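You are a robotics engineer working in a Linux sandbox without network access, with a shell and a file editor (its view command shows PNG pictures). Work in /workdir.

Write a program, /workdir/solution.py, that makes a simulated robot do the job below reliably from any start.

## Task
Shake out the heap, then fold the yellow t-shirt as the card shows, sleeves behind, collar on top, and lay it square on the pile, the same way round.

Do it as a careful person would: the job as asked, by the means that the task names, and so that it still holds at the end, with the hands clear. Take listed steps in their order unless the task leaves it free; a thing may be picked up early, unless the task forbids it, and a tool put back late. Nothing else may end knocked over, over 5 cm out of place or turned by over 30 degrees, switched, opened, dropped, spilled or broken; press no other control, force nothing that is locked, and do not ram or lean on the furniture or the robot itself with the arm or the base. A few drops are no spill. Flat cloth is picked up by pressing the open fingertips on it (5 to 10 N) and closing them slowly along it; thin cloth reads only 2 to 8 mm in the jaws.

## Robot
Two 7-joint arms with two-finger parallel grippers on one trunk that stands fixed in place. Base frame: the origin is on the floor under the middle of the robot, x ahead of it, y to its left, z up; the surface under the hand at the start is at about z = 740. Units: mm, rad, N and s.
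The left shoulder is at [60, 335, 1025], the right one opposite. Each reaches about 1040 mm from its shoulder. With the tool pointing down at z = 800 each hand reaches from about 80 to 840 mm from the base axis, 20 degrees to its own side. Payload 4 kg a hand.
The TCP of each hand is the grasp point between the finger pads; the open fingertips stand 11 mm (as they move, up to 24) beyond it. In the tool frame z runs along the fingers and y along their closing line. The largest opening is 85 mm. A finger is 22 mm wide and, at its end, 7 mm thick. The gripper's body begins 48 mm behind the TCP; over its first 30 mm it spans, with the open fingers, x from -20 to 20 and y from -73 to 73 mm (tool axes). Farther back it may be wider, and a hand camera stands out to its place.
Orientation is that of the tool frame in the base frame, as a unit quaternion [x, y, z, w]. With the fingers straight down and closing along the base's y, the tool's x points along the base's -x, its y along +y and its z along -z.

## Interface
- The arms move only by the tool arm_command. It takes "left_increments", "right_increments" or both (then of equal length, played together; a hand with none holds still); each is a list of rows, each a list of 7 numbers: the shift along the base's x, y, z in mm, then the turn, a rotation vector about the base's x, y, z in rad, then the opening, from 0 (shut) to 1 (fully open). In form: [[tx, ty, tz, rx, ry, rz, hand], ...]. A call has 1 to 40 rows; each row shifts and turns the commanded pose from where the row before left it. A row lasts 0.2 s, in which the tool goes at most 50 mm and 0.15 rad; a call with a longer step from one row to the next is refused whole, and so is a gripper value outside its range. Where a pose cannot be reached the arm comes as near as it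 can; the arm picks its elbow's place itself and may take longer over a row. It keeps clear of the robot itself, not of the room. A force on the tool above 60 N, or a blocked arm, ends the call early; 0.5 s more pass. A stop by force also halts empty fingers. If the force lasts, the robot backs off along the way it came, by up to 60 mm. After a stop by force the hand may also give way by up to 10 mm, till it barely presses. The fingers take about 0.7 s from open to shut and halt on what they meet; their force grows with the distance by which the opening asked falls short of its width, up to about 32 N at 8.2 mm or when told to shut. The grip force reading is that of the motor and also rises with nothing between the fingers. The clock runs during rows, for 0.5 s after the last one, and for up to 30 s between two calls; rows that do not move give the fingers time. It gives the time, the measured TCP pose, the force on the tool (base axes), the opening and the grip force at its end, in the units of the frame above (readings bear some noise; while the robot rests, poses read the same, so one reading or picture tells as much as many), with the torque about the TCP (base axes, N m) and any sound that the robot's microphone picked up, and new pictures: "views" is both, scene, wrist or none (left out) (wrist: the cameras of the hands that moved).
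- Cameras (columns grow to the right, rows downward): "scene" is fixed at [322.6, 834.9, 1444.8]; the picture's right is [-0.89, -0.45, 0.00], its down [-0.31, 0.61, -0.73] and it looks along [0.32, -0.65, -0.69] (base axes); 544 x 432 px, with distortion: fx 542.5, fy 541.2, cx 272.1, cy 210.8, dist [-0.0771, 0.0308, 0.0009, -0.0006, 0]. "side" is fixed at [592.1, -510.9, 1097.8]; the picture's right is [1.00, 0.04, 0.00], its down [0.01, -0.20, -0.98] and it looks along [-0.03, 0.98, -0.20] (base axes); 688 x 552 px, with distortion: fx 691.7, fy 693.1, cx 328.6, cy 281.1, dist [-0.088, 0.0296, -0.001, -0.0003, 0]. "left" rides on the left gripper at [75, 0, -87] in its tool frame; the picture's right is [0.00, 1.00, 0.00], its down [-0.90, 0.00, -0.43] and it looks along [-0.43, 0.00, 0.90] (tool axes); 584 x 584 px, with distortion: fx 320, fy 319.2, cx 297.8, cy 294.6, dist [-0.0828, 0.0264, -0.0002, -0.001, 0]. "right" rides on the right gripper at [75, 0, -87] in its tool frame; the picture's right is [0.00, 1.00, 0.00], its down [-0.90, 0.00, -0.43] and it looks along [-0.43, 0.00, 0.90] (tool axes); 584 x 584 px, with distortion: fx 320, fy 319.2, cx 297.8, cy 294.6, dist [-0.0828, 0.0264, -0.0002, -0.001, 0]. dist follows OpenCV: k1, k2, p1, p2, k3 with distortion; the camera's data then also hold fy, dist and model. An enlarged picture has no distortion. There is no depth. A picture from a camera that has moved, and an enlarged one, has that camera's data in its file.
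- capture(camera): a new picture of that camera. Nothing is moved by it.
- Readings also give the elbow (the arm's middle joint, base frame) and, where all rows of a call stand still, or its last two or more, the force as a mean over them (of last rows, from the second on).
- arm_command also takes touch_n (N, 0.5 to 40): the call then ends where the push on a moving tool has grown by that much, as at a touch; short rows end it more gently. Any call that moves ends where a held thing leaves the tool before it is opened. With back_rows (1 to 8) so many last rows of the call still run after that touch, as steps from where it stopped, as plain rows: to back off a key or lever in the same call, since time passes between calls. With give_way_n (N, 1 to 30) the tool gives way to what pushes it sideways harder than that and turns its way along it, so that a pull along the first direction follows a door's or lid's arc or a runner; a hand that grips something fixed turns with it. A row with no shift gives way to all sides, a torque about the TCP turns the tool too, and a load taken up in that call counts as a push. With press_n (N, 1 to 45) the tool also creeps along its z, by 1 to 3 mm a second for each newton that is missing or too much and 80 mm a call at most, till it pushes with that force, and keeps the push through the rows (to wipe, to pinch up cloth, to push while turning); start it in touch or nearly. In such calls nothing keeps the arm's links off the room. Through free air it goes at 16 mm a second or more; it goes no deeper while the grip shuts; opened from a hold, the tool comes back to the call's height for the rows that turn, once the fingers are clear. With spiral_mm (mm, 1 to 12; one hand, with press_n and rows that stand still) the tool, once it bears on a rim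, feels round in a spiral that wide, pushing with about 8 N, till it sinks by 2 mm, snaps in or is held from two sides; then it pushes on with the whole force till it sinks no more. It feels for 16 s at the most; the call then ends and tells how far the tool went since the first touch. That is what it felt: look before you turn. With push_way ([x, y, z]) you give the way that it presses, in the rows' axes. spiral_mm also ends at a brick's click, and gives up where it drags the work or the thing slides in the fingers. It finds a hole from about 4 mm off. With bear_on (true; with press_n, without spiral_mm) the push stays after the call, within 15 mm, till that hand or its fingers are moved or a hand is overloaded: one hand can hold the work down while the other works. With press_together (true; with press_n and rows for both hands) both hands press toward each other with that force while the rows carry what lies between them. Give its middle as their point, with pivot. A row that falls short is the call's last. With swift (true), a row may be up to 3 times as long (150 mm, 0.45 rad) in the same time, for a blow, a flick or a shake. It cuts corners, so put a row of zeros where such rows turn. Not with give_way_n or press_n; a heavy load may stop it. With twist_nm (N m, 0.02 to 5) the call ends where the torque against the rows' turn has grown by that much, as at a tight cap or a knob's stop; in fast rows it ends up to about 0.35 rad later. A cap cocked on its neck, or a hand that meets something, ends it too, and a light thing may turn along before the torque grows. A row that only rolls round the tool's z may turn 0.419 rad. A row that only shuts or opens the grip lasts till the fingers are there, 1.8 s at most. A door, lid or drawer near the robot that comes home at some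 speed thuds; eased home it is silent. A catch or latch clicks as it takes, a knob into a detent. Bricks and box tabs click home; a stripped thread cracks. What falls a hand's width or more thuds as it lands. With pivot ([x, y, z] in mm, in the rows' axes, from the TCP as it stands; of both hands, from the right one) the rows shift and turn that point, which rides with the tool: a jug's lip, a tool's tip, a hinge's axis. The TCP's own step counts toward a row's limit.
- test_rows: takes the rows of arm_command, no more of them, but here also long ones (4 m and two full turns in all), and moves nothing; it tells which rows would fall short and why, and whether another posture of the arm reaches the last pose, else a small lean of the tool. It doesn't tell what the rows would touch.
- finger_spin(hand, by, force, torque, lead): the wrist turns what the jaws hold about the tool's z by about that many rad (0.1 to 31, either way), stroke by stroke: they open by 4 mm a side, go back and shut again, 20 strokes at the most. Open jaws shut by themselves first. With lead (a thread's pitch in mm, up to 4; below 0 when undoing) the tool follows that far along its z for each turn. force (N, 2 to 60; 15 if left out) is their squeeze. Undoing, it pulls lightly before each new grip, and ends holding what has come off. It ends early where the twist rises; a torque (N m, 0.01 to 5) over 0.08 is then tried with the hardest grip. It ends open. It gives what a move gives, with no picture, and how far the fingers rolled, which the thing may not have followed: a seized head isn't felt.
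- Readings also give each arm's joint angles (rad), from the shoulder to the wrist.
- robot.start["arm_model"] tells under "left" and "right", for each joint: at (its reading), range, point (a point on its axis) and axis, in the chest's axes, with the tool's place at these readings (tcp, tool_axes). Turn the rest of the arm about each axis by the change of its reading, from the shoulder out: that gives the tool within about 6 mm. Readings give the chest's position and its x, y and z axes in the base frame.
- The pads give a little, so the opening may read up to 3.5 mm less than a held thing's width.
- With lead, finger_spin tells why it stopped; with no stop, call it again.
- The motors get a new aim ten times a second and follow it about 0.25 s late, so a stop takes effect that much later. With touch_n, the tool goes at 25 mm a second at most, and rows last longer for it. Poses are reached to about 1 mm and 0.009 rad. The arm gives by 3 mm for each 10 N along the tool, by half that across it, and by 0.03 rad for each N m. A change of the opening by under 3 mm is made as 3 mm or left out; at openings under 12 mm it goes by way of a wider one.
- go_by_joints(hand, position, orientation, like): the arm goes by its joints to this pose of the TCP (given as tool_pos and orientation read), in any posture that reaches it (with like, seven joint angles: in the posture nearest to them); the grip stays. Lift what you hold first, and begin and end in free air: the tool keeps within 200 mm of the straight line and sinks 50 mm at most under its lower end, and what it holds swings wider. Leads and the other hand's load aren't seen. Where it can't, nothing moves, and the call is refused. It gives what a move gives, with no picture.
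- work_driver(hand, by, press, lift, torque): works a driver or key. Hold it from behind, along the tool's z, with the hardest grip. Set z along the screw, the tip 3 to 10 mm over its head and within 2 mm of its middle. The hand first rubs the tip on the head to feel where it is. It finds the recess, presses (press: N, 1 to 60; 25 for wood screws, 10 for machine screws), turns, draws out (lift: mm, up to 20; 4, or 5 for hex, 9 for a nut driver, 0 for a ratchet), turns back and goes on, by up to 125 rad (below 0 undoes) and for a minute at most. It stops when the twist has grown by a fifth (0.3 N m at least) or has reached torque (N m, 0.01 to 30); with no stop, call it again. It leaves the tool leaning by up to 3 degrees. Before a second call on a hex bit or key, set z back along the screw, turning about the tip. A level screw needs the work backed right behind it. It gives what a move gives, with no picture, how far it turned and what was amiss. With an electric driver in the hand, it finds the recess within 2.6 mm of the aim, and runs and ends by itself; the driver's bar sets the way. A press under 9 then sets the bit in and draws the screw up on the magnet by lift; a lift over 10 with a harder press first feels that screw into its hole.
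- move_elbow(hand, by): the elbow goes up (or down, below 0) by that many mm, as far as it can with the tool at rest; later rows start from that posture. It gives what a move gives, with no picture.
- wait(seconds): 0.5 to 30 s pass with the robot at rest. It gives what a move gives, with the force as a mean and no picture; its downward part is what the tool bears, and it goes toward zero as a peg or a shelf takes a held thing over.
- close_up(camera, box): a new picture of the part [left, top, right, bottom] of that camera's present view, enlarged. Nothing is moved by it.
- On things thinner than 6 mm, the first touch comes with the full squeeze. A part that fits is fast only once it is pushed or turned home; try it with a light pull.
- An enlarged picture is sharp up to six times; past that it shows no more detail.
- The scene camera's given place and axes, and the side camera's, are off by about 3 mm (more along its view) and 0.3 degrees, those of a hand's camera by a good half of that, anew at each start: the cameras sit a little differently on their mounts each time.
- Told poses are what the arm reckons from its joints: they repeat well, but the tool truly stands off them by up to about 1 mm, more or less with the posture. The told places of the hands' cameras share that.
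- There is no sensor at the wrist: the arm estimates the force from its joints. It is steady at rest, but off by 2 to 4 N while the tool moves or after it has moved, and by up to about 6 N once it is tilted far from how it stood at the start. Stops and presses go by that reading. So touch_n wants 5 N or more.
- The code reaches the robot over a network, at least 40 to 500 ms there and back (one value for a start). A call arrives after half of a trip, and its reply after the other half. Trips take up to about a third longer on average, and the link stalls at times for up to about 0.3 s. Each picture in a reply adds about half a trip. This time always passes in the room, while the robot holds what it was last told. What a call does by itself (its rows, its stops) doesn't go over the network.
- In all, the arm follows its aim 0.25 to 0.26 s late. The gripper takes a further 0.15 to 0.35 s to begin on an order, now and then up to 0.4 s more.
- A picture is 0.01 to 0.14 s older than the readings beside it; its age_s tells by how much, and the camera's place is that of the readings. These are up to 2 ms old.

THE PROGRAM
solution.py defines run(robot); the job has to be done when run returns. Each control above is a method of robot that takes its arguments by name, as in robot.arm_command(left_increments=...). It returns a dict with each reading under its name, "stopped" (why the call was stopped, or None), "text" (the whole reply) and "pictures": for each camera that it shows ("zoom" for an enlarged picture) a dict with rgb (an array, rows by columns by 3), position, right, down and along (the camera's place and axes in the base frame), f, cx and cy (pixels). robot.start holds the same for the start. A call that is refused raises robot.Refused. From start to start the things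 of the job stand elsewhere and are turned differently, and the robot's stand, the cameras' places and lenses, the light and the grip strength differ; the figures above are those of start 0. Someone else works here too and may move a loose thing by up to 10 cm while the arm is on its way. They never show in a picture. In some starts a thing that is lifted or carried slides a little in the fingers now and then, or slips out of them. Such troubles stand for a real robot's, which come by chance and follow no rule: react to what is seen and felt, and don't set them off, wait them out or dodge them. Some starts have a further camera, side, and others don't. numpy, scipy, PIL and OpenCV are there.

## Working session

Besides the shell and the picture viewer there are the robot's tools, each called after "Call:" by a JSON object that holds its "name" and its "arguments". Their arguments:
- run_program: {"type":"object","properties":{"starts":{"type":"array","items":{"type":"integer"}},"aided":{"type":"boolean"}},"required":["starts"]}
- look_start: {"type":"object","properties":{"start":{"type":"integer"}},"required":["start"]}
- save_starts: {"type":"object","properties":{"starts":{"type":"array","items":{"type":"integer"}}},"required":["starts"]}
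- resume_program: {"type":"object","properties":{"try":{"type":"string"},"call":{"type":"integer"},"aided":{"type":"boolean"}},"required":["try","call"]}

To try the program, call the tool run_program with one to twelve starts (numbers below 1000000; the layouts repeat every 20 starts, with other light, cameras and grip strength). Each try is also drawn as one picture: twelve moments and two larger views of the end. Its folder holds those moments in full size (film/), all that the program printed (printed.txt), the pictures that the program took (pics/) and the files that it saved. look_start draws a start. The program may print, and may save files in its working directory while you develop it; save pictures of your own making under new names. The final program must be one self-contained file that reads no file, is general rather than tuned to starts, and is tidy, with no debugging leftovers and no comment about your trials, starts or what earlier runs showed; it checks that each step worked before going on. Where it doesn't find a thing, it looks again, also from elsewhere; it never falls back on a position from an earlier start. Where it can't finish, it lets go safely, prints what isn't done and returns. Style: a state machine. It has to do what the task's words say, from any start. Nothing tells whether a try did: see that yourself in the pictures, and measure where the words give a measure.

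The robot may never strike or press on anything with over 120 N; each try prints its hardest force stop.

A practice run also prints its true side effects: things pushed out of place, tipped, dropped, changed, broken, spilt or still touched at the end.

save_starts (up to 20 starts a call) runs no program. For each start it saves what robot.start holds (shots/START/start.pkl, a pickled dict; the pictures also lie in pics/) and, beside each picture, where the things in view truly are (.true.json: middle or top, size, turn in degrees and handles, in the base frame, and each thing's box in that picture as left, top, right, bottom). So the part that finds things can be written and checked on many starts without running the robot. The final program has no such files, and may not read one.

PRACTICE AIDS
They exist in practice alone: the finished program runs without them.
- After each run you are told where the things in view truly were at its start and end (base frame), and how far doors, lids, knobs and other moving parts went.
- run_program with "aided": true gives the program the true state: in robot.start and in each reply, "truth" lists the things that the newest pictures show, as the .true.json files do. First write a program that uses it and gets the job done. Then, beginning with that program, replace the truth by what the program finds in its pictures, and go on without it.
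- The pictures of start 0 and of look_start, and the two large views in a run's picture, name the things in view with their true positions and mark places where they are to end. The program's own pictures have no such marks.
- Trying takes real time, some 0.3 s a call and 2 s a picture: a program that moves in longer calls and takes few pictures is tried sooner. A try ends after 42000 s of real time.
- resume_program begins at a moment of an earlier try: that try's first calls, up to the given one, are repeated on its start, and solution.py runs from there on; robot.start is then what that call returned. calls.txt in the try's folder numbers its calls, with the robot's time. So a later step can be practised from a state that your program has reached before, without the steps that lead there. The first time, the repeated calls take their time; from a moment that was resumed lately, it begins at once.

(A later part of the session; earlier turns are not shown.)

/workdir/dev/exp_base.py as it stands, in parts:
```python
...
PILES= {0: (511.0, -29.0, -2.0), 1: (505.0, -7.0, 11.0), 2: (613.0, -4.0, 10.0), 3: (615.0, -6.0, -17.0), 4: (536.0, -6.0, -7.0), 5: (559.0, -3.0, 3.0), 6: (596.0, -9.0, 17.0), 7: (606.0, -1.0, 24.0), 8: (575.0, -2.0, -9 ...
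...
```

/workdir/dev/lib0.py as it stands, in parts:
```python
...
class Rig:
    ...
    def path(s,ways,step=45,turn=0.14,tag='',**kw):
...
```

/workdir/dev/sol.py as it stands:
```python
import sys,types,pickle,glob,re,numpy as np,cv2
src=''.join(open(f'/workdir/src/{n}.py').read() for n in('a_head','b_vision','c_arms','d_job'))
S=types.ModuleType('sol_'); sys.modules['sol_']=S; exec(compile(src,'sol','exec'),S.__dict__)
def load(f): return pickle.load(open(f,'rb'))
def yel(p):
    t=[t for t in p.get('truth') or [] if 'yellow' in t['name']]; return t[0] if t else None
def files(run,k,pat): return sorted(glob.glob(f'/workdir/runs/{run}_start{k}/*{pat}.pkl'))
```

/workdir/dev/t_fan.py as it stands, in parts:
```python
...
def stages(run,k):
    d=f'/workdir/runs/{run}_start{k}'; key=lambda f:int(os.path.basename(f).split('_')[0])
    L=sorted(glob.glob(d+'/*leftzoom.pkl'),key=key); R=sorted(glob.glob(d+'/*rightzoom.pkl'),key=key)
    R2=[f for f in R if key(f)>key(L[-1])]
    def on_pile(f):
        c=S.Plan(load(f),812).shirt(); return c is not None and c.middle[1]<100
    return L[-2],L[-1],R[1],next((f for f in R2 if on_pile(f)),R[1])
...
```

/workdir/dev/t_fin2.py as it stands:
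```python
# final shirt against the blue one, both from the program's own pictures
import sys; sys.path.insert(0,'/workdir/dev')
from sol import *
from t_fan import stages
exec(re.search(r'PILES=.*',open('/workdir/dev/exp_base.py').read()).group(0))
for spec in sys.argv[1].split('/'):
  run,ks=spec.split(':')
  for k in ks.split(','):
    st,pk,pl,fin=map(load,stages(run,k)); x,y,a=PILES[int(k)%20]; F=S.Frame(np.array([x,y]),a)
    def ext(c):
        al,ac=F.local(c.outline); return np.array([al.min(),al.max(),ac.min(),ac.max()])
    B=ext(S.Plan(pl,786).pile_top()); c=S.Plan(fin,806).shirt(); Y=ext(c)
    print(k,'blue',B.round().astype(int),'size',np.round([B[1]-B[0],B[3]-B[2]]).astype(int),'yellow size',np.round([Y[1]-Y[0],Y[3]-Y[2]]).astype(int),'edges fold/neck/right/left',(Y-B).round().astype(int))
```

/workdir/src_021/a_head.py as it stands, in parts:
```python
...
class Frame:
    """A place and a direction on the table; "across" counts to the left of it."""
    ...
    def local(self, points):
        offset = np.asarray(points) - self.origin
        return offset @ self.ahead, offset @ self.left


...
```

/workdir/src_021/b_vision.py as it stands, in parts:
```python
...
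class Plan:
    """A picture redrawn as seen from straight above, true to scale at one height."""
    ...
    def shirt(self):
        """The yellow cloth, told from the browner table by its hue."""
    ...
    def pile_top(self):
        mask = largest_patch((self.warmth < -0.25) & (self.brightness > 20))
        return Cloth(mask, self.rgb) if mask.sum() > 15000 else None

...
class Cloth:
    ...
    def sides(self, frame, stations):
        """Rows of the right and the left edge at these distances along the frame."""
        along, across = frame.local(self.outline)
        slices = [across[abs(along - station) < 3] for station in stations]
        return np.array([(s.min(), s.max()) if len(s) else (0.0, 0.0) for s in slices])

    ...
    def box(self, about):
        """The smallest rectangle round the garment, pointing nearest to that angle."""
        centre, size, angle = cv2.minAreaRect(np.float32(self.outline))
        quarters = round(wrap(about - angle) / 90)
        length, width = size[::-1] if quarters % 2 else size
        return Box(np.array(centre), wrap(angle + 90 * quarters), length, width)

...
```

View /workdir/out/c.png

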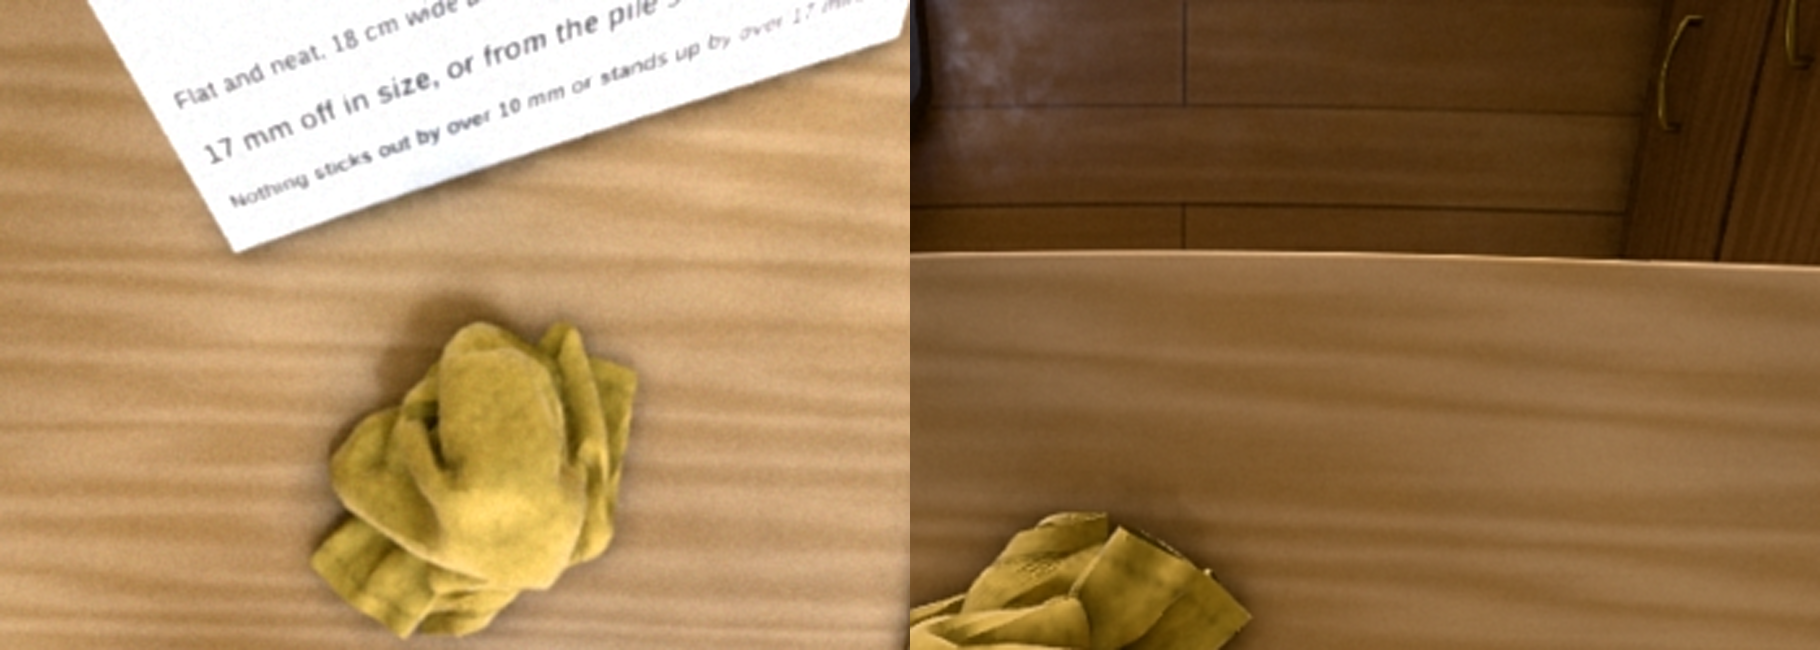

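```bash
cd /workdir; ls runs | grep -E "^02[01]" | tr '\n' ' '; python3 dev/st.py 020 160,161,164,168,151,153,154,156,157,158,159,144,148 inspect_rightzoom 790 850 out/a.png;  python3 dev/st.py 021 179,139,159,99,199,124 inspect_rightzoom 790 850 out/b.png; cat dev/exp12.py; cat dev/exp_base.py
```

```text
020_start151 020_start153 020_start154 020_start156 020_start157 020_start158 020_start159 020_start160 020_start161 020_start164 020_start168 020_start179 021_start0 021_start124 021_start139 021_start159 021_start179 021_start199 021_start2 021_start3 021_start6 021_start7 021_start9 021_start99 160 [812. 818. 820. 824. 828.]
161 [810. 816. 820. 828. 834.]
164 [818. 824. 828. 832. 842.]
168 [818. 824. 826. 830. 836.]
151 [812. 822. 826. 830. 836.]
153 [818. 824. 828. 830. 838.]
154 [812. 818. 822. 824. 832.]
156 [814. 820. 824. 826. 830.]
157 [818. 824. 826. 830. 836.]
158 [814. 822. 824. 826. 832.]
159 [816. 822. 826. 830. 834.]
179 [814. 822. 824. 826. 836.]
139 [816. 822. 824. 826. 830.]
159 [818. 822. 826. 828. 834.]
99 [816. 822. 826. 828. 836.]
199 [822. 826. 828. 832. 838.]
124 [810. 818. 822. 826. 834.]


VAR={}
class Exp(Job):
    MAX_VISITS={State.SHAKE:3,State.SPREAD:4,State.FOLD_SLEEVE:5,State.FOLD_CORNER:5,State.TURN_OVER:3}
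    def __init__(self,robot):
        Job.__init__(self,robot); A=self.arms; p0=A.pinch
        def pinch(t,o,**kw):
            say('     targets',{h:np.round(v).astype(int).tolist() for h,v in t.items()}); return p0(t,o,**kw)
        A.pinch=pinch
    def snap(self,*cams):
        for c in cams:
            try: self.robot.capture(camera=c)
            except self.robot.Refused: pass
    def edges(self): return self.cloth.sides(self.top,np.arange(20.,421,40)).round().astype(int).T.tolist()
    def survey(self):
        s=Job.survey(self); k=which(self.pile); v=VAR.get(k,{}); say('     layout',k,v)
        for a,b in v.items(): setattr(self,a,b)
        say('     pile',rr(self.pile),round(self.pile_top,1),'edge',self.edge,'place',rr(self.flat_place())); return s
    def assess(self):
        s=Job.assess(self); say('     assess',s.name,'hem',rr(self.hem),'face_up',self.face_up,'top',rr(self.top))
        return s
    def fold_sleeve(self):
        say('     sleeve',self.side,self.edges()); return Job.fold_sleeve(self)
    def fold_corner(self):
        say('     corner',self.side,'top',rr(self.top),self.edges()); return Job.fold_corner(self)
    def fold_hem(self):
        say('     strip top',rr(self.top),self.edges())
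        s=Job.fold_hem(self); say('     packet',rr(self.cloth.box(self.top.angle))); return s
    def inspect(self):
        say('     pile',rr(self.pile),round(self.pile_top,1))
        s=Job.inspect(self); b=self.cloth.box(self.pile.angle)
        say('     final',rr(b),np.round(self.pile.local(b.origin)),round(wrap(b.angle-self.pile.angle),1))
        self.view_pile(self.pile.origin+[0,-90]); self.snap('side','scene')
        return s
_nk=Cloth.neckline
def _neckline(self,frame):
    v=_nk(self,frame); say('     neckline',round(v,2),round(frame.angle)); return v
Cloth.neckline=_neckline
def run(robot):
    j=Exp(Spy(robot)); j.robot.job=j
    try: j.run()
    except Exception: say(traceback.format_exc()); print('CRASH',traceback.format_exc()[-60:])


# ======== development layer (not part of the final program)
import time, pickle, sys, traceback
_T0=time.time(); _LOG=open('log.txt','w')
def say(*a): print(*a,file=_LOG,flush=True)
PILES= {0: (511.0, -29.0, -2.0), 1: (505.0, -7.0, 11.0), 2: (613.0, -4.0, 10.0), 3: (615.0, -6.0, -17.0), 4: (536.0, -6.0, -7.0), 5: (559.0, -3.0, 3.0), 6: (596.0, -9.0, 17.0), 7: (606.0, -1.0, 24.0), 8: (575.0, -2.0, -9.0), 9: (626.0, -36.0, 3.0), 10: (632.0, -5.0, 14.0), 11: (600.0, -15.0, 16.0), 12: (507.0, -3.0, 5.0), 13: (526.0, -3.0, 15.0), 14: (575.0, -8.0, -20.0), 15: (593.0, -19.0, 15.0), 16: (594.0, -1.0, -8.0), 17: (609.0, -15.0, 2.0), 18: (607.0, -14.0, 7.0), 19: (552.0, -5.0, -7.0)}
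def which(p): return min(PILES,key=lambda k:norm(np.subtract(PILES[k],(*p.origin,p.angle))*[1,1,2]))
def _where():
    f=sys._getframe(2); names=[]
    while f:
        n=f.f_code.co_name
        if n not in('send','move','run','attempt','carry_edge','carry','next_fold','<genexpr>','<listcomp>','<module>','picture','run_exp') and 'self' in f.f_locals and type(f.f_locals['self']).__name__ in('Job','Arms','Exp') and n not in names: names.append(n)
        f=f.f_back
    return '.'.join(names[::-1])
class Spy:
    def __init__(s,r): s.r=r; s.start=r.start; s.Refused=r.Refused; s.n=0; s.calls=0; s.last=r.start; s.job=None
    def __getattr__(s,n): return getattr(s.r,n)
    def arm_command(s,**kw):
        l=s.last=s.r.arm_command(**kw); s.calls+=1
        def tip(h):
            z=Rotation.from_quat(l[h+'_orientation']).apply(UP); return np.round(np.array(l[h+'_tool_pos'])+22*z).astype(int).tolist()
        say(f"[{_where()}] #{s.calls} t={l['time_s']:.0f} real={time.time()-_T0:.0f}",*[f"{h[0]}:{tip(h)} F{np.round(l[h+'_wrist_force']).astype(int).tolist()} w{l[h+'_grip_width']:.1f} g{l[h+'_grip_force']:.0f} J{np.round(l[h+'_joint angles'],1).tolist()}".replace(', ',',') for h in HANDS if h+'_increments' in kw])
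        if s.job is not None and 'press_n' not in kw:
            for h in HANDS:
                if h+'_increments' in kw and len(kw[h+'_increments'])<40:
                    P=s.job.arms.pose[h]; e=norm(np.array(tip(h))-P[:3]); a=(Rotation.from_quat(l[h+'_orientation'])*rotation_of(P).inv()).magnitude()
                    if e>11 or a>.06: say('     ! off',h,round(e),round(a,2),np.round(P).astype(int).tolist(),l[h+'_joint angles'])
        for ln in l['text'].split('\n'):
            if ln and not ln.startswith(('time_s','left_','right_','chest','left joints','right joints')): say('     >',ln[:300])
        return l
    def go_by_joints(s,**kw):
        say('     go_by_joints',kw['hand'],s.last[kw['hand']+'_joint angles']); l=s.last=s.r.go_by_joints(**kw); s.calls+=1; say('       ->',l[kw['hand']+'_joint angles'],l[kw['hand']+'_tool_pos'],l['stopped']); return l
    def wait(s,seconds): s.calls+=1; say('     wait'); return s.r.wait(seconds=seconds)
    def keep(s,r,key,name):
        s.n+=1; s.calls+=1; nm=f'{s.n:02d}_{name}'
        with open(nm+'.pkl','wb') as f: pickle.dump({**r['pictures'][key],'truth':r.get('truth')},f)
        for t in r.get('truth') or []:
            if 'yellow' in t['name'] and key=='zoom' and 'survey' not in name: say('     truth',nm,{k:(np.round(v).astype(int).tolist() if isinstance(v,list) else v) for k,v in t.items() if k in('top_z','own_corners','neck','lies_open','corners')})
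        return r
    def capture(s,camera): return s.keep(s.r.capture(camera=camera),camera,_where().split('.')[0]+'_'+camera)
    def close_up(s,camera,box): return s.keep(s.r.close_up(camera=camera,box=box),'zoom',_where().split('.')[0]+'_'+camera+'zoom')
def rr(f): return None if f is None else (np.round(f.origin).astype(int).tolist(),round(float(f.angle),1))+((round(f.length),round(f.width)) if isinstance(f,Box) else ())
```

View /workdir/out/a.png

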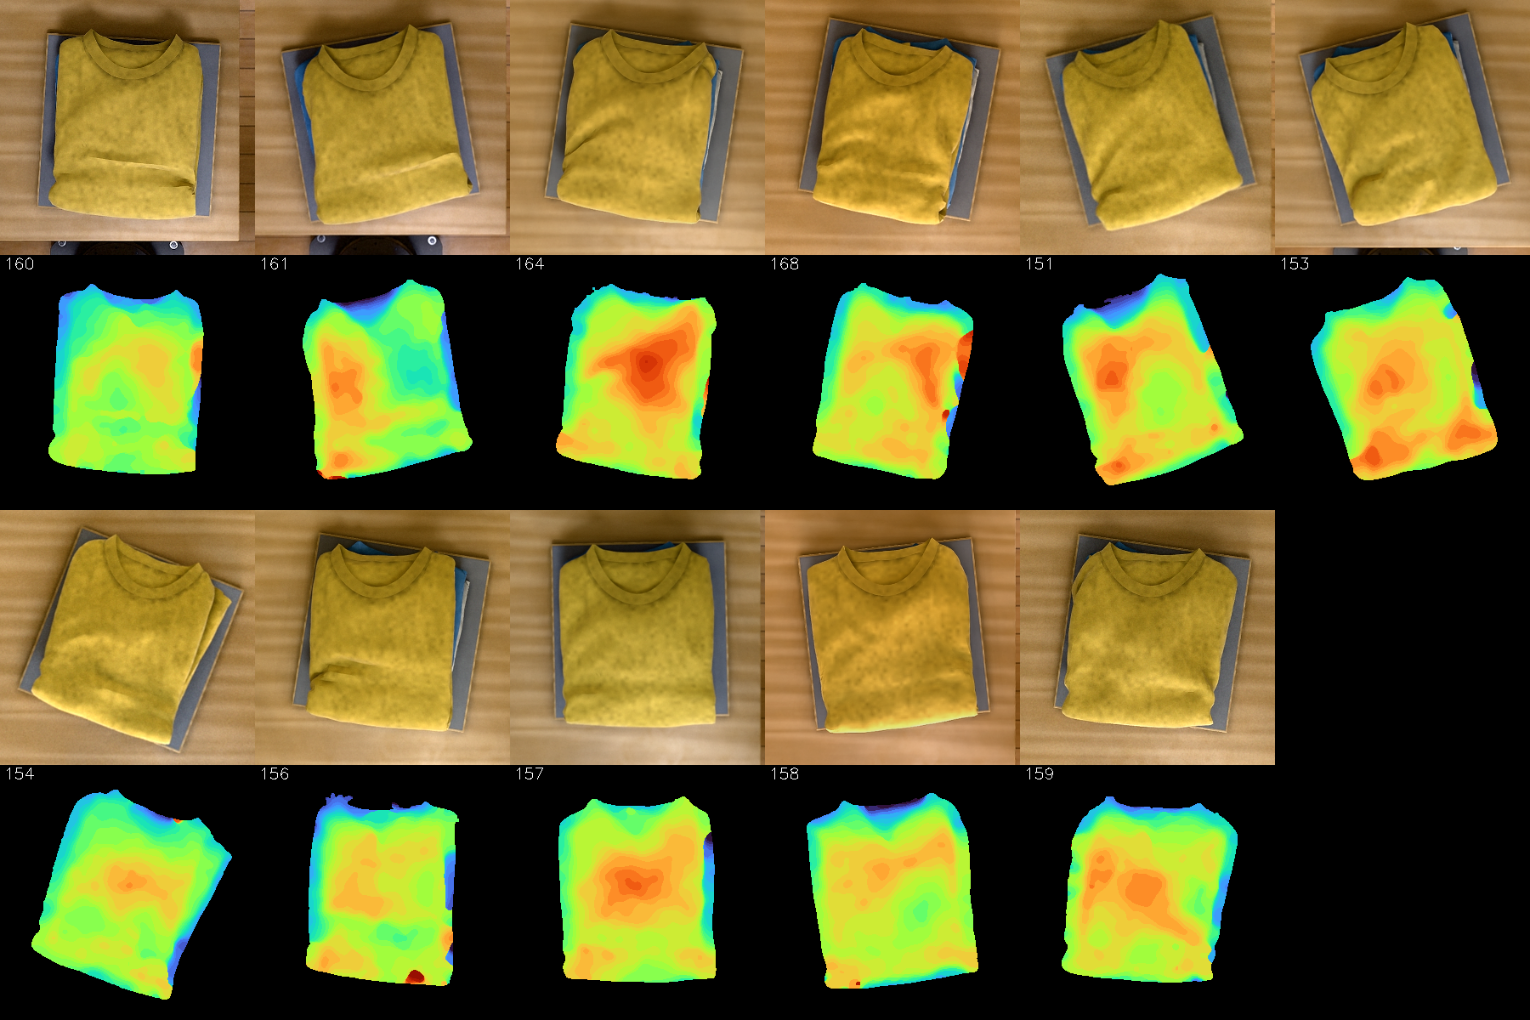

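```bash
cd /workdir/dev; cat sol.py; python3 - <<'E'
import sys; sys.path.insert(0,'/workdir/dev')
from sol import *
for k in (139,124,99):
    p=load(files('021',k,'inspect_rightzoom')[0])
    for t in p['truth']:
        if 'shirt' in t['name'] and 'card' not in t['name']: print(k,t)
E
```

```text
import sys,types,pickle,glob,re,numpy as np,cv2
src=''.join(open(f'/workdir/src/{n}.py').read() for n in('a_head','b_vision','c_arms','d_job'))
S=types.ModuleType('sol_'); sys.modules['sol_']=S; exec(compile(src,'sol','exec'),S.__dict__)
def load(f): return pickle.load(open(f,'rb'))
def yel(p):
    t=[t for t in p.get('truth') or [] if 'yellow' in t['name']]; return t[0] if t else None
def files(run,k,pat): return sorted(glob.glob(f'/workdir/runs/{run}_start{k}/*{pat}.pkl'))
139 {'name': 'small yellow t-shirt', 'centre': [531.0, -2.0, 810.0], 'corners': [[624.0, 85.0, 799.0], [451.0, 87.0, 818.0], [434.0, -73.0, 814.0], [632.0, -100.0, 803.0]], 'top_z': 833.0, 'own_corners': [[639.0, -9.0, 808.0], [645.0, -71.0, 805.0], [556.0, 68.0, 809.0], [551.0, -49.0, 809.0]], 'lies_open': 0.25, 'neck': [639.0, -2.0, 813.0]}
139 {'name': 'small folded blue t-shirt', 'centre': [552.0, -5.0, 785.0], 'size': [189.0, 229.0, 21.0], 'yaw': -97.0, 'tilt': 0, 'foot_top_z': [775.0, 796.0]}
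139 {'name': 'small folded cream t-shirt', 'centre': [550.0, -20.0, 764.0], 'size': [189.0, 229.0, 21.0], 'yaw': -99.0, 'tilt': 0, 'foot_top_z': [752.0, 776.0]}
139 {'name': 'shirt pile board', 'centre': [550.0, -10.0, 747.0], 'size': [240.0, 240.0, 14.0], 'yaw': -98.0, 'tilt': 0, 'foot_top_z': [740.0, 754.0]}
124 {'name': 'small yellow t-shirt', 'centre': [507.0, -5.0, 809.0], 'corners': [[634.0, 66.0, 797.0], [432.0, 88.0, 825.0], [416.0, -83.0, 809.0], [607.0, -104.0, 805.0]], 'top_z': 836.0, 'own_corners': [[632.0, 22.0, 809.0], [619.0, -61.0, 815.0], [527.0, -3.0, 807.0], [511.0, -57.0, 805.0]], 'lies_open': 0.26, 'neck': [603.0, -24.0, 807.0]}
124 {'name': 'small folded blue t-shirt', 'centre': [536.0, -6.0, 785.0], 'size': [189.0, 229.0, 21.0], 'yaw': -97.0, 'tilt': 0, 'foot_top_z': [775.0, 796.0]}
124 {'name': 'small folded cream t-shirt', 'centre': [533.0, -21.0, 764.0], 'size': [189.0, 229.0, 21.0], 'yaw': -100.0, 'tilt': 0, 'foot_top_z': [752.0, 776.0]}
124 {'name': 'shirt pile board', 'centre': [534.0, -11.0, 747.0], 'size': [240.0, 240.0, 14.0], 'yaw': -99.0, 'tilt': 0, 'foot_top_z': [740.0, 754.0]}
99 {'name': 'small yellow t-shirt', 'centre': [532.0, -2.0, 812.0], 'corners': [[649.0, 74.0, 810.0], [456.0, 84.0, 822.0], [437.0, -74.0, 823.0], [619.0, -98.0, 802.0]], 'top_z': 837.0, 'own_corners': [[647.0, -4.0, 806.0], [626.0, -45.0, 808.0], [553.0, 12.0, 816.0], [539.0, -40.0, 813.0]], 'lies_open': 0.25, 'neck': [641.0, 19.0, 816.0]}
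99 {'name': 'small folded blue t-shirt', 'centre': [552.0, -5.0, 785.0], 'size': [189.0, 229.0, 21.0], 'yaw': -97.0, 'tilt': 0, 'foot_top_z': [775.0, 796.0]}
99 {'name': 'small folded cream t-shirt', 'centre': [550.0, -20.0, 764.0], 'size': [189.0, 229.0, 21.0], 'yaw': -99.0, 'tilt': 0, 'foot_top_z': [752.0, 776.0]}
99 {'name': 'shirt pile board', 'centre': [550.0, -10.0, 747.0], 'size': [240.0, 240.0, 14.0], 'yaw': -98.0, 'tilt': 0, 'foot_top_z': [740.0, 754.0]}
```

```bash
cd /workdir/dev; python3 t_fin2.py 021:179,139,159,99,199,124/020:160,161,164,168,151,153,154,156,157,158,159; ls ../runs | cut -c1-3 | uniq -c | tr '\n' ' '; cat t_skew.py; cat t_len2.py
```

```text
179 blue [-109  109  -87   94] size [219 181] yellow size [226 192] edges fold/neck/right/left [-5  3 -4  8]
139 blue [-112  108  -90   92] size [220 183] yellow size [228 191] edges fold/neck/right/left [-11  -3  -2   6]
159 blue [-111  110  -90   93] size [220 184] yellow size [226 185] edges fold/neck/right/left [-7 -1  4  5]
99 blue [-111  109  -91   93] size [220 184] yellow size [223 191] edges fold/neck/right/left [-7 -4  3 10]
199 blue [-111  109  -86   99] size [221 184] yellow size [233 193] edges fold/neck/right/left [-2 11  0  9]
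124 blue [-112  108  -93   90] size [220 184] yellow size [220 190] edges fold/neck/right/left [-13 -13  -6   0]
160 blue [-110  109  -91   94] size [219 185] yellow size [229 183] edges fold/neck/right/left [-3  6 -2 -4]
161 blue [-112  107  -90   96] size [219 185] yellow size [224 192] edges fold/neck/right/left [-4  1 -8 -1]
164 blue [-113  107  -89   94] size [220 183] yellow size [225 178] edges fold/neck/right/left [-7 -2  4  0]
168 blue [-112  106  -90   92] size [218 182] yellow size [224 173] edges fold/neck/right/left [-13  -7   4  -5]
151 blue [-111  108  -91   94] size [220 184] yellow size [234 184] edges fold/neck/right/left [-9  5 -2 -2]
153 blue [-109  111  -90   95] size [221 186] yellow size [231 192] edges fold/neck/right/left [-9  1 -3  4]
154 blue [-109  110  -92   92] size [219 184] yellow size [226 202] edges fold/neck/right/left [ -1   5 -14   5]
156 blue [-109  109  -88   94] size [218 182] yellow size [224 190] edges fold/neck/right/left [-6  0 -3  5]
157 blue [-109  112  -90   97] size [221 187] yellow size [226 189] edges fold/neck/right/left [-9 -4 -4 -2]
158 blue [-109  110  -88   94] size [219 183] yellow size [229 195] edges fold/neck/right/left [ -7   4 -12   0]
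159 blue [-111  109  -90   94] size [219 184] yellow size [225 200] edges fold/neck/right/left [-5  0 -9  7]
      1 002       6 003      12 004      12 005      12 006       1 007       1 008      12 009      12 011      12 012      12 013      12 014      12 015      12 016      12 017      12 018      12 019      12 020      12 021      12 022 import sys; sys.path.insert(0,'/workdir/dev')
from sol import *
run,ks=sys.argv[1:3]
for k in ks.split(','):
    log=open(f'/workdir/runs/{run}_start{k}/log.txt').read(); m=list(re.finditer(r'strip top \(\[(\d+), (\d+)\], ([-\d.]+)\).*\n\s+targets (.*)',log))
    if not m: continue
    x,y,a=map(float,m[-1].groups()[:3]); F=S.Frame(np.array([x,y]),a); T=eval(m[-1].group(4)); g=np.array(F.local(np.array([T['left'][:2],T['right'][:2]]))).T
    fs=sorted(glob.glob(f'/workdir/runs/{run}_start{k}/*leftzoom.pkl')); i=max(j for j,f in enumerate(fs) if 'fold_hem' in f)
    c=S.Plan(load(fs[i]),756).shirt(); st=np.arange(-60,61,15.); sl,of=np.polyfit(st,[c.ends(F,s)[1] for s in st],1)
    ax=c.middle_line(F,of-np.arange(20.0,171.0,10.0))
    m=list(re.finditer(r'targets (.*)\n\[turn_over',log)); G=eval(m[-1].group(1)) if m else None
    print(k,'grips',g.round().astype(int).tolist(),'dAlong',round(g[0,0]-g[1,0]),'mid',round(g[:,1].mean()),'leans',[round(np.hypot(*T[h][4:])) for h in T],'yaw',[round(T[h][3]-a-90) for h in T],f'fold {of:.0f} skew {-np.degrees(sl):.1f} axis {ax.angle-a:.1f} off {F.local(ax.at(200))[1]:.0f}')
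from sol import *
import os
for run in sys.argv[1].split(','):
  for d in sorted(glob.glob(f'/workdir/runs/{run}_start*')):
    L=open(d+'/log.txt').read().split('\n')
    ii=[i for i,l in enumerate(L) if l.startswith('     strip top')]; jj=[i for i,l in enumerate(L) if l.startswith('     packet')]; fin=[l for l in L if l.startswith('     final')]
    if not ii or not jj or not fin: continue
    i,j=ii[-1],jj[-1]; m=re.search(r'\(\[(-?\d+), (-?\d+)\], (-?[\d.]+)\)',L[i]); top=S.Frame(np.array([float(m[1]),float(m[2])]),float(m[3]))
    al=lambda p:top.local(np.array(p[:2],float))[0]
    key=lambda f:int(os.path.basename(f).split('_')[0]); Z=sorted(glob.glob(d+'/*leftzoom.pkl'),key=key); a,b=load(Z[-2]),load(Z[-1])
    ca,cb=S.Plan(a,742).shirt(),S.Plan(b,754).shirt(); hem=ca.ends(top,0,60)[1]; fold=cb.ends(top,0,50)[1]
    def hands(pre):
        l=[x for x in L[i:j] if x.startswith(pre)]
        return None if not l else [al(eval(re.search(h+r':(\[.*?\])',l[-1])[1])) for h in 'lr']
    p,dr,la=hands('[fold_hem.pinch]'),hands('[fold_hem.draw'),hands('[fold_hem]'); draw=np.mean(dr)-np.mean(p) if dr else 0
    ta,tb=yel(a),yel(b); F=eval(fin[-1][11:fin[-1].index(')')+1])
    s=f"{run} {d.split('start')[1]:3s} hem {hem:4.0f} pinch {p[0]-hem:4.0f},{p[1]-hem:4.0f} draw {draw:3.0f} land {np.mean(la)-draw-hem:5.0f} fold {fold-draw-hem:5.0f} seen-end {cb.ends(top,0,60)[0]-fold:5.0f} final {F[2]}"
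    if ta: s+=f" | neck0 {al(ta['neck'])-hem:5.0f} neck1 {al(tb['neck'])-draw-hem:5.0f} z{tb['neck'][2]:.0f} front {fold-al(tb['neck']):4.0f} hemc {fold-al(tb['own_corners'][0]):4.0f} {fold-al(tb['own_corners'][1]):4.0f}"
    print(s)
```

```bash
cd /workdir; ls runs/002*/ runs/002*/pics | head -60; cat runs/002*/calls.txt | cut -c1-160 | head -20
```

```text
runs/002_start0/:
calls.txt
film.png
printed.txt
solution.py
1 1.9 s arm_command
2 1.9 s capture
3 2.1 s capture
4 4.4 s arm_command
5 4.5 s capture
6 4.6 s capture
7 4.8 s close_up
8 4.9 s close_up
9 5.1 s close_up
10 7.4 s arm_command
11 7.5 s capture
12 7.6 s close_up
13 9.5 s arm_command
14 10.9 s arm_command
15 28.6 s arm_command
16 31.9 s arm_command
17 32.0 s capture
18 32.2 s capture
19 32.3 s capture
20 37.6 s arm_commandls: cannot access 'runs/002*/pics': No such file or directory
```

```bash
cd /workdir; python3 -c "
import cv2,numpy as np
ims=[cv2.resize(cv2.imread(f'runs/022_start{k}/pics/003_left.png')[0:130,60:560],None,fx=3.2,fy=3.2,interpolation=cv2.INTER_CUBIC) for k in (201,204,213)]
cv2.imwrite('out/c.png',np.vstack(ims))"
```

```text
(no output)
```

View /workdir/out/c.png

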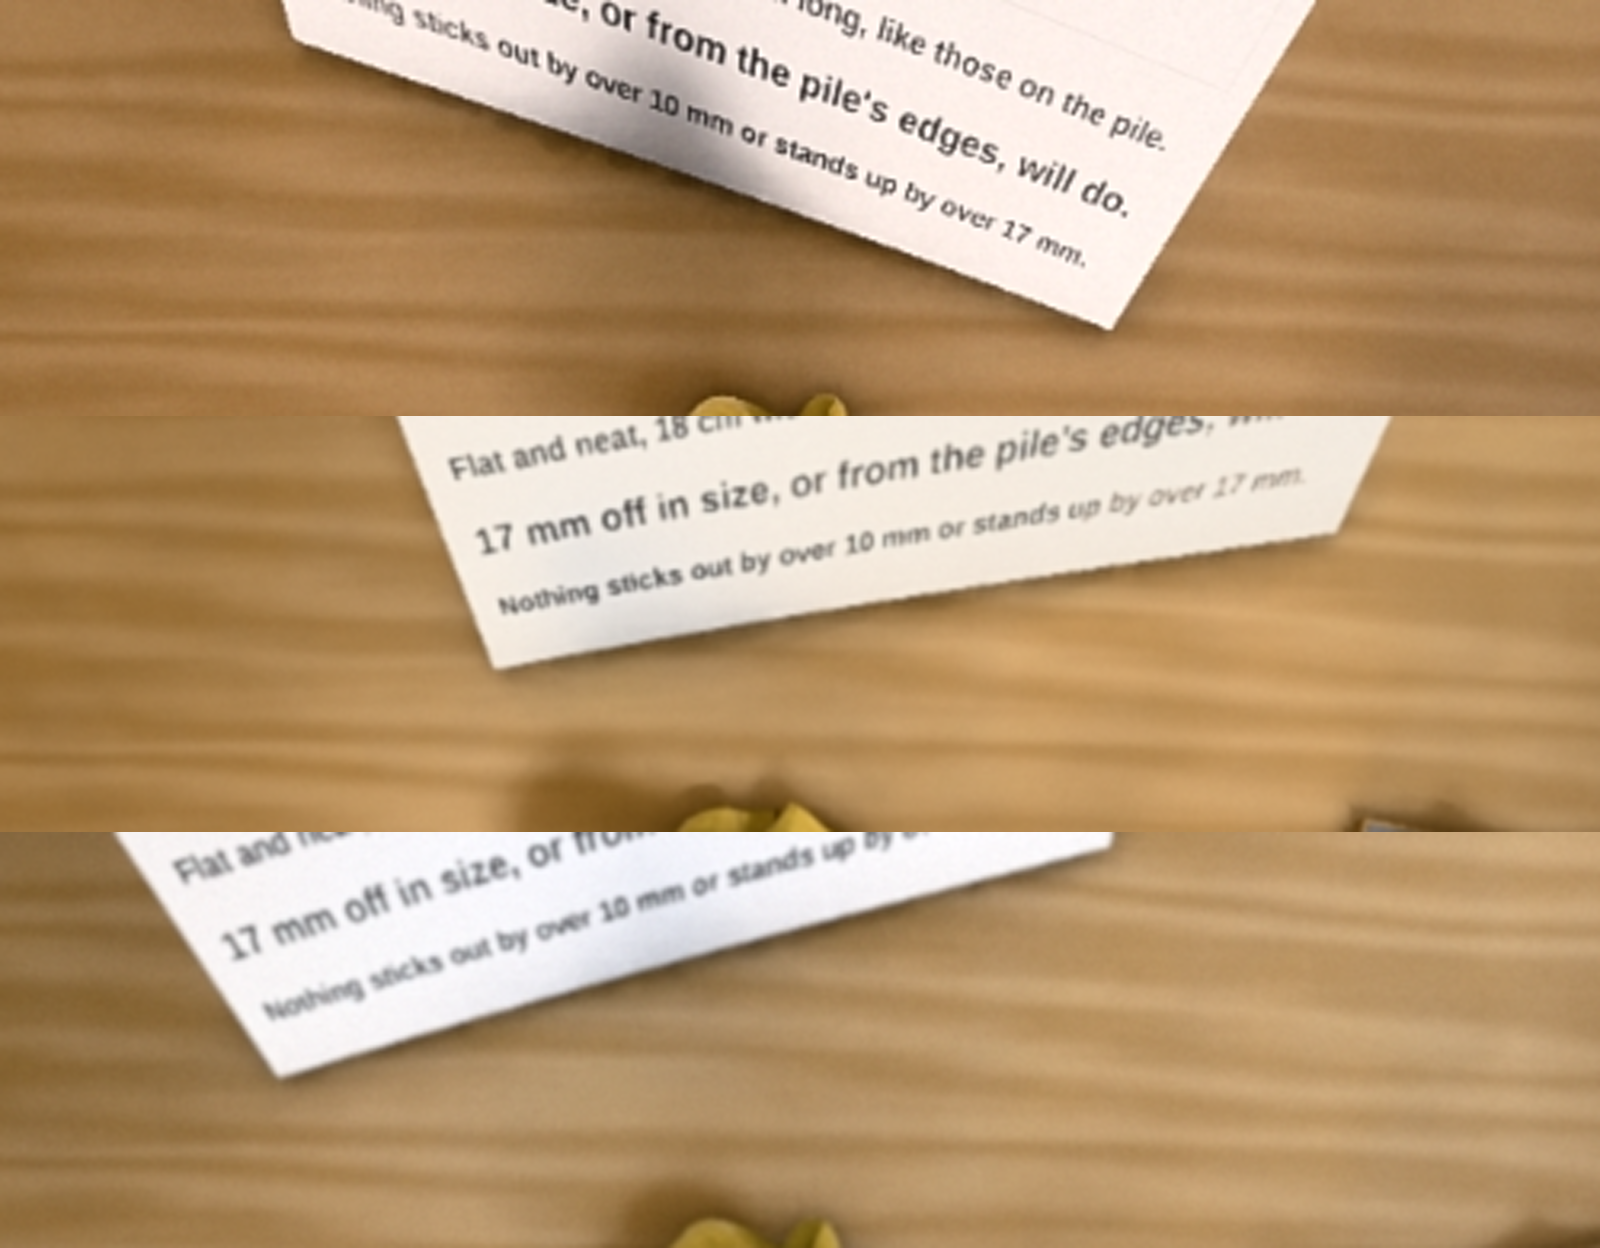

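```bash
cd /workdir; grep -n -i -E "def (pat|smooth|press|iron|wipe|stroke)" dev/*.py src_0*/d_job.py | head; for k in 0 2 3 6 7 9; do echo "== $k"; grep -E "assess |Trouble|Missed|flat again" runs/021_start$k/log.txt runs/021_start$k/printed.txt | cut -d: -f2- | cut -c1-110; done; cat dev/exp15.py
```

```text
dev/lib0.py:27:    def path(s,ways,step=45,turn=0.14,tag='',**kw):
dev/lib1.py:40:    def path(s,ways,step=45,turn=0.13,tag='',**kw):
dev/lib2.py:74:    def path(s,ways,step=45,tag='',**kw):
== 0
     assess SHAKE hem None face_up False top None area 30248.0
     assess SHAKE hem None face_up False top None area 63923.0
     assess SPREAD hem ([527, 270], -92.9) face_up False top None area 97830.0
     assess FOLD_SLEEVE hem ([735, 342], -5.0) face_up False top ([301, 381], -5.1) area 145216.0
Trouble in 'shake out the heap': forced (right hand): the held thing left the tool.
flat again
== 2
     assess SHAKE hem None face_up False top None area 30393.0
     assess SPREAD hem ([565, 302], -85.8) face_up False top None area 92444.0
     assess SHAKE hem None face_up False top None area 43469.0
     assess SHAKE hem None face_up False top None area 72363.0
     assess SHAKE hem None face_up False top None area 89837.0
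     assess SHAKE hem None face_up False top None area 74489.0
     assess SPREAD hem ([607, 282], -75.9) face_up True top None area 98989.0
     assess FOLD_SLEEVE hem ([784, 314], -16.2) face_up False top ([361, 436], -16.4) area 145041.0
Trouble in 'lay the shirt flat, face down': forced (right hand): the held thing left the tool.
flat again
== 3
     assess SHAKE hem None face_up False top None area 30306.0
     assess SPREAD hem ([498, 272], -94.1) face_up False top None area 93042.0
     assess SHAKE hem None face_up False top None area 59015.0
     assess SHAKE hem None face_up False top None area 82282.0
     assess SPREAD hem ([600, 399], -58.1) face_up True top None area 65458.0
     assess SPREAD hem ([339, 362], -175.6) face_up True top None area 113090.0
     assess FOLD_SLEEVE hem ([724, 407], -12.3) face_up False top ([319, 560], -21.9) area 132862.0
Trouble in 'lay the shirt flat, face down': forced (left hand): the held thing left the tool.
flat again
== 6
     assess SHAKE hem None face_up False top None area 29618.0
     assess SPREAD hem ([540, 270], -86.9) face_up True top None area 91593.0
     assess SHAKE hem None face_up True top None area 46515.0
     assess SHAKE hem None face_up True top None area 56852.0
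     assess SPREAD hem ([546, 264], -88.2) face_up True top None area 102338.0
     assess SPREAD hem ([754, 332], -9.3) face_up True top None area 144105.0
     assess SPREAD hem ([532, 210], -88.9) face_up True top None area 107596.0
     assess FOLD_SLEEVE hem ([729, 321], -2.4) face_up False top ([294, 329], -0.9) area 140710.0
Trouble in 'lay the shirt flat, face down': forced (left hand): the held thing left the tool.
Trouble in 'lay the shirt flat, face down': stopped in row 18 (left hand): the held thing left the tool; the c
flat again
== 7
     assess SHAKE hem None face_up False top None area 30102.0
     assess SPREAD hem ([557, 298], -83.2) face_up False top None area 93780.0
     assess SPREAD hem ([591, 315], -44.0) face_up False top None area 72245.0
     assess SPREAD hem ([700, 626], 49.1) face_up False top None area 118915.0
     assess SPREAD hem ([702, 623], 48.9) face_up False top None area 118885.0
     assess SPREAD hem ([702, 623], 48.9) face_up False top None area 118823.0
     assess SPREAD hem ([702, 624], 49.0) face_up False top None area 118937.0
     assess SHAKE hem None face_up False top None area 74129.0
     assess SPREAD hem ([517, 270], -92.1) face_up True top None area 104416.0
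     assess SPREAD hem ([752, 414], -17.1) face_up True top None area 141670.0
     assess SPREAD hem ([516, 207], -91.6) face_up True top None area 107480.0
     assess FOLD_SLEEVE hem ([753, 418], -20.7) face_up False top ([344, 566], -20.3) area 141021.0
Trouble in 'lay the shirt flat, face down': forced (right hand): the held thing left the tool.
Trouble in 'shake out the heap': stopped in row 14 (left hand): the arm was blocked (arm near the other arm); 
Missed in 'shake out the heap': a hand didn't get to the cloth.
Missed in 'shake out the heap': a hand didn't get to the cloth.
flat again
== 9
     assess SHAKE hem None face_up False top None area 29920.0
     assess SPREAD hem ([557, 269], -83.3) face_up True top None area 96082.0
     assess SHAKE hem None face_up True top None area 49734.0
     assess SHAKE hem None face_up True top None area 63249.0
     assess SPREAD hem ([723, 469], 5.7) face_up True top None area 125281.0
     assess SPREAD hem ([526, 192], -88.5) face_up True top None area 104918.0
     assess FOLD_SLEEVE hem ([759, 285], -8.3) face_up False top ([330, 354], -9.1) area 137215.0
Trouble in 'lay the shirt flat, face down': forced (left hand): the held thing left the tool.
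flat again


# layout: [(where, nth call there, share of rows, hand)], and whether to stop once the shirt lies flat again
SL={0:([('shake.shake_between',1,.3,'right')],1),1:([('shake.shake_between',1,.3,'left')],1),
 2:([('spread.shake_between',1,.3,'right')],1),3:([('spread.shake_between',1,.3,'left')],1),
 5:([('spread.shake_between',1,.3,'right')],1),6:([('spread.shake_between',1,.3,'left')],1),
 7:([('spread',1,.4,'right')],1),9:([('spread',2,.6,'left')],1),
 8:([('fold_hem',1,.4,'right')],0),10:([('fold_hem',1,.75,'right')],0),
 11:([('turn_over.lay_on_pile',1,.5,'right')],1),
 12:([('fold_sleeve',1,.4,'left'),('fold_corner',1,.45,'left'),('turn_over.lay_on_pile',2,.3,'left')],1)}
VAR={k:dict(SLIPS=v[0],STOP=v[1]) for k,v in SL.items()}
_keep=Spy.keep
def keep(s,r,key,name):
    if key=='zoom': return _keep(s,r,key,name)
    s.calls+=1; return r
Spy.keep=keep
class Slippy(Spy):
    seen={}
    def arm_command(s,**kw):
        w=_where(); n=s.seen[w]=s.seen.get(w,0)+1
        hit=[x for x in s.job.SLIPS if x[:2]==(w,n)]
        if not hit: return Spy.arm_command(s,**kw)
        _,_,share,hand=hit[0]; s.job.SLIPS.remove(hit[0]); key=hand+'_increments'; m=max(int(len(kw[key])*share),1)
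        Spy.arm_command(s,**{k:(v[:m] if k.endswith('increments') else v) for k,v in kw.items()})
        z=[0.]*6; Spy.arm_command(s,**{key:[z+[.45]]*2})
        r=dict(Spy.arm_command(s,**{key:[[0,0,8.,0,0,0,.45],z+[0.],z+[0.]]})); say('     FORCED',hit)
        r['stopped']=f'forced ({hand} hand): the held thing left the tool'; r['text']=r['stopped']; return r
class Exp(Job):
    SLIPS=[];STOP=0
    def __init__(self,robot):
        Job.__init__(self,robot); A=self.arms; p0=A.pinch
        def pinch(t,o,**kw):
            say('     targets',{h:np.round(v).astype(int).tolist() for h,v in t.items()}); return p0(t,o,**kw)
        A.pinch=pinch
    def snap(self,*cams):
        for c in cams:
            try: self.robot.capture(camera=c)
            except self.robot.Refused: pass
    def edges(self): return self.cloth.sides(self.top,np.arange(20.,421,40)).round().astype(int).T.tolist()
    def survey(self):
        s=Job.survey(self); k=which(self.pile); v=VAR.get(k,{}); say('     layout',k,v)
        for a,b in v.items(): setattr(self,a,b)
        say('     pile',rr(self.pile),round(self.pile_top,1),'edge',self.edge,'place',rr(self.flat_place())); return s
    def assess(self):
        s=Job.assess(self); say('     assess',s.name,'hem',rr(self.hem),'face_up',self.face_up,'top',rr(self.top),'area',self.cloth.area)
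        if s in(State.FOLD_SLEEVE,State.DRAW_UP) and self.STOP and not self.SLIPS: print('flat again'); return State.DONE
        if time.time()-_T0>8500: print('out of time'); return State.DONE
        return s
    def fold_sleeve(self):
        say('     sleeve',self.side,self.edges()); return Job.fold_sleeve(self)
    def fold_corner(self):
        say('     corner',self.side,'top',rr(self.top),self.edges()); return Job.fold_corner(self)
    def fold_hem(self):
        say('     strip top',rr(self.top),self.edges())
        s=Job.fold_hem(self); say('     packet',rr(self.cloth.box(self.top.angle))); return s
    def inspect(self):
        say('     pile',rr(self.pile),round(self.pile_top,1))
        s=Job.inspect(self); b=self.cloth.box(self.pile.angle)
        say('     final',rr(b),np.round(self.pile.local(b.origin)),round(wrap(b.angle-self.pile.angle),1))
        self.view_pile(self.pile.origin+[0,-90])
        return s
_nk=Cloth.neckline
def _neckline(self,frame):
    v=_nk(self,frame); say('     neckline',round(v,2),round(frame.angle)); return v
Cloth.neckline=_neckline
def run(robot):
    j=Exp(Slippy(robot)); j.robot.job=j
    try: j.run()
    except Exception: say(traceback.format_exc()); print('CRASH',traceback.format_exc()[-60:])
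```

```bash
cd /workdir/dev; cat > t_neat.py <<'E'
# card measures of the finals, by silhouette, against the blue shirt's
import sys; sys.path.insert(0,'/workdir/dev')
from sol import *
from t_fan import stages
import os
exec(re.search(r'PILES=.*',open('/workdir/dev/exp_base.py').read()).group(0))
def prof(c,F):
    al,ac=F.local(c.outline); e=[al.min(),al.max(),ac.min(),ac.max()]
    sd=c.sides(F,np.arange(e[0]+6,e[1]-25,5.)); en=np.array([[al[abs(ac-s)<3].min(),al[abs(ac-s)<3].max()] for s in np.arange(e[2]+12,e[3]-12,5.)])
    med=np.array([*np.median(en,0),*np.median(sd,0)]); return np.array(e),med
if __name__=='__main__':
  R=[]
  for run in sys.argv[1].split(','):
    for d in sorted(glob.glob(f'/workdir/runs/{run}_start*')):
        k=d.split('start')[-1]
        try:
            st,pk,pl,fin=stages(run,k)
            if fin==pl: continue
        except Exception: continue
        x,y,a=PILES[int(k)%20]; F=S.Frame(np.array([x,y]),a)
        b=S.Plan(load(pl),787).pile_top(); c=S.Plan(load(fin),808).shirt()
        Be,Bm=prof(b,F); Ye,Ym=prof(c,F); bx=c.box(a); e,m=prof(c,bx); sg=np.array([-1,1,-1,1]); bb=b.box(a)
        size=[bx.length-bb.length,bx.width-bb.width]; I=lambda v:' '.join(f'{x:4.0f}' for x in v)
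        print(run,f'{k:>3s}','size',I(size),'| edges',I((Ye-Be)*sg),'| med edges',I((Ym-Bm)*sg),'| out',I((e-m)*sg),'| blue out',I((Be-Bm)*sg),f'fill {c.area/bx.length/bx.width:.2f} {b.area/bb.length/bb.width:.2f}')
E
python3 t_neat.py 020,021,022
```

```text
020 151 size   10   -1 | edges    9    5    2   -2 | med edges    8    0   -2   -3 | out    3    8    2    8 | blue out    1    6    3    2 fill 0.90 0.92
020 153 size   10   -0 | edges    9    1    3    4 | med edges    7   -9   -0   -1 | out    4   12    2    4 | blue out    1    7    1    3 fill 0.89 0.92
020 154 size    7   18 | edges    1    5   13    5 | med edges    1    3    3    3 | out    1   10   10    4 | blue out    1    7    2    2 fill 0.87 0.92
020 156 size    7   -3 | edges    6   -1    3    5 | med edges    5    1   -6    5 | out    1    8    4    1 | blue out    1    7    2    3 fill 0.91 0.92
020 157 size    4    1 | edges    8   -4    3   -2 | med edges    8   -5    3    0 | out    2    9    2    1 | blue out    1    8    3    3 fill 0.93 0.92
020 158 size   10   11 | edges    6    4   12    0 | med edges    7    1    7    2 | out    2    8    2    2 | blue out    1    7    1    3 fill 0.92 0.92
020 159 size    2   18 | edges    5    0    9    7 | med edges    4   -4    3    6 | out    1    9   10    2 | blue out    1    7    2    3 fill 0.89 0.93
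020 160 size    6   -5 | edges    3    5    1   -3 | med edges    2    2    3   -6 | out    1    9    2    2 | blue out    1    8    3    3 fill 0.93 0.92
020 161 size    4    7 | edges    4    1    8   -1 | med edges    3   -3    7  -11 | out    2   12    3   13 | blue out    1    8    3    3 fill 0.87 0.92
020 164 size    5   -5 | edges    7   -2   -4   -1 | med edges    6    0   -6    0 | out    1    5    4    2 | blue out    1    7    2    2 fill 0.92 0.92
020 168 size    1  -11 | edges   12   -7   -4   -5 | med edges   10   -8   -7   -4 | out    1    6    2    3 | blue out    1    7    2    3 fill 0.93 0.92
021 124 size   -1    6 | edges   13  -14    6   -0 | med edges   13   -9    6   -2 | out    2    3    2    4 | blue out    1    7    3    2 fill 0.94 0.92
021 139 size    4    8 | edges   11   -3    2    5 | med edges   11   -9   -0    1 | out    1    9   10    2 | blue out    1    7    2    3 fill 0.89 0.92
021 159 size    2   -1 | edges    7   -1   -4    4 | med edges    6   -5   -4    1 | out    2    6    5    2 | blue out    1    6    2    3 fill 0.91 0.93
021 179 size    6   10 | edges    4    3    3    7 | med edges    5   -1    1    4 | out    1   10    5    5 | blue out    1    7    1    3 fill 0.90 0.92
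021 199 size    8    1 | edges    2   10    0    8 | med edges    0    4   -5    7 | out    2   10    1    2 | blue out    1    7    2    3 fill 0.92 0.92
021  99 size    4    4 | edges    7   -4   -4   10 | med edges    5   -8   -4    4 | out    5    9    6    6 | blue out    1    6    2    3 fill 0.87 0.93
022 200 size    3  -15 | edges    2    3   -5   -3 | med edges    2   -5   -7  -11 | out    2   12    1    4 | blue out    1    7    3    3 fill 0.91 0.92
022 201 size    6   10 | edges    5    2   13    0 | med edges    4   -2    6    1 | out    1   10    5    1 | blue out    1    7    2    3 fill 0.91 0.93
022 202 size    9    1 | edges   12   -1    5   -3 | med edges   10  -13    5  -11 | out    3   17    5    6 | blue out    1    7    2    2 fill 0.87 0.93
022 203 size    4   -6 | edges    5    0    4  -10 | med edges    5   -4    7   -8 | out    1   12    3    3 | blue out    1    8    5    7 fill 0.91 0.89
022 204 size   -8   -2 | edges   13  -18   -1    5 | med edges   12  -17   -2    1 | out    1    4    1    3 | blue out    1    8    3    2 fill 0.94 0.92
022 205 size    8   -4 | edges    5    4    0   -4 | med edges    4    1   -3   -7 | out    1   10    7    4 | blue out    1    7    2    3 fill 0.90 0.93
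022 206 size   13    1 | edges   -1   15    3    7 | med edges   -2    9   -3    7 | out    2   10    3    2 | blue out    1    7    2    3 fill 0.91 0.92
022 211 size   22    3 | edges    4   16    2    3 | med edges    1   13   -3    4 | out    4   12    7    1 | blue out    1    8    3    2 fill 0.88 0.92
022 213 size   10   -1 | edges    4    6    8   -1 | med edges    2    1    4   -3 | out    4   11    1    1 | blue out    1    8    1    3 fill 0.92 0.92
022 214 size    1   -9 | edges    2    3   -5   -0 | med edges    1   -4   -7   -4 | out    2   12    5    2 | blue out    1    7    3    2 fill 0.90 0.92
022 218 size    1   -3 | edges    9   -6   -3   -0 | med edges    8  -11   -3   -3 | out    2   10    3    5 | blue out    1    7    1    3 fill 0.90 0.93
022 219 size    4   23 | edges   -1   10   14    8 | med edges   -3    5    9    5 | out    3    9   11    3 | blue out    1    7    2    3 fill 0.88 0.92
```

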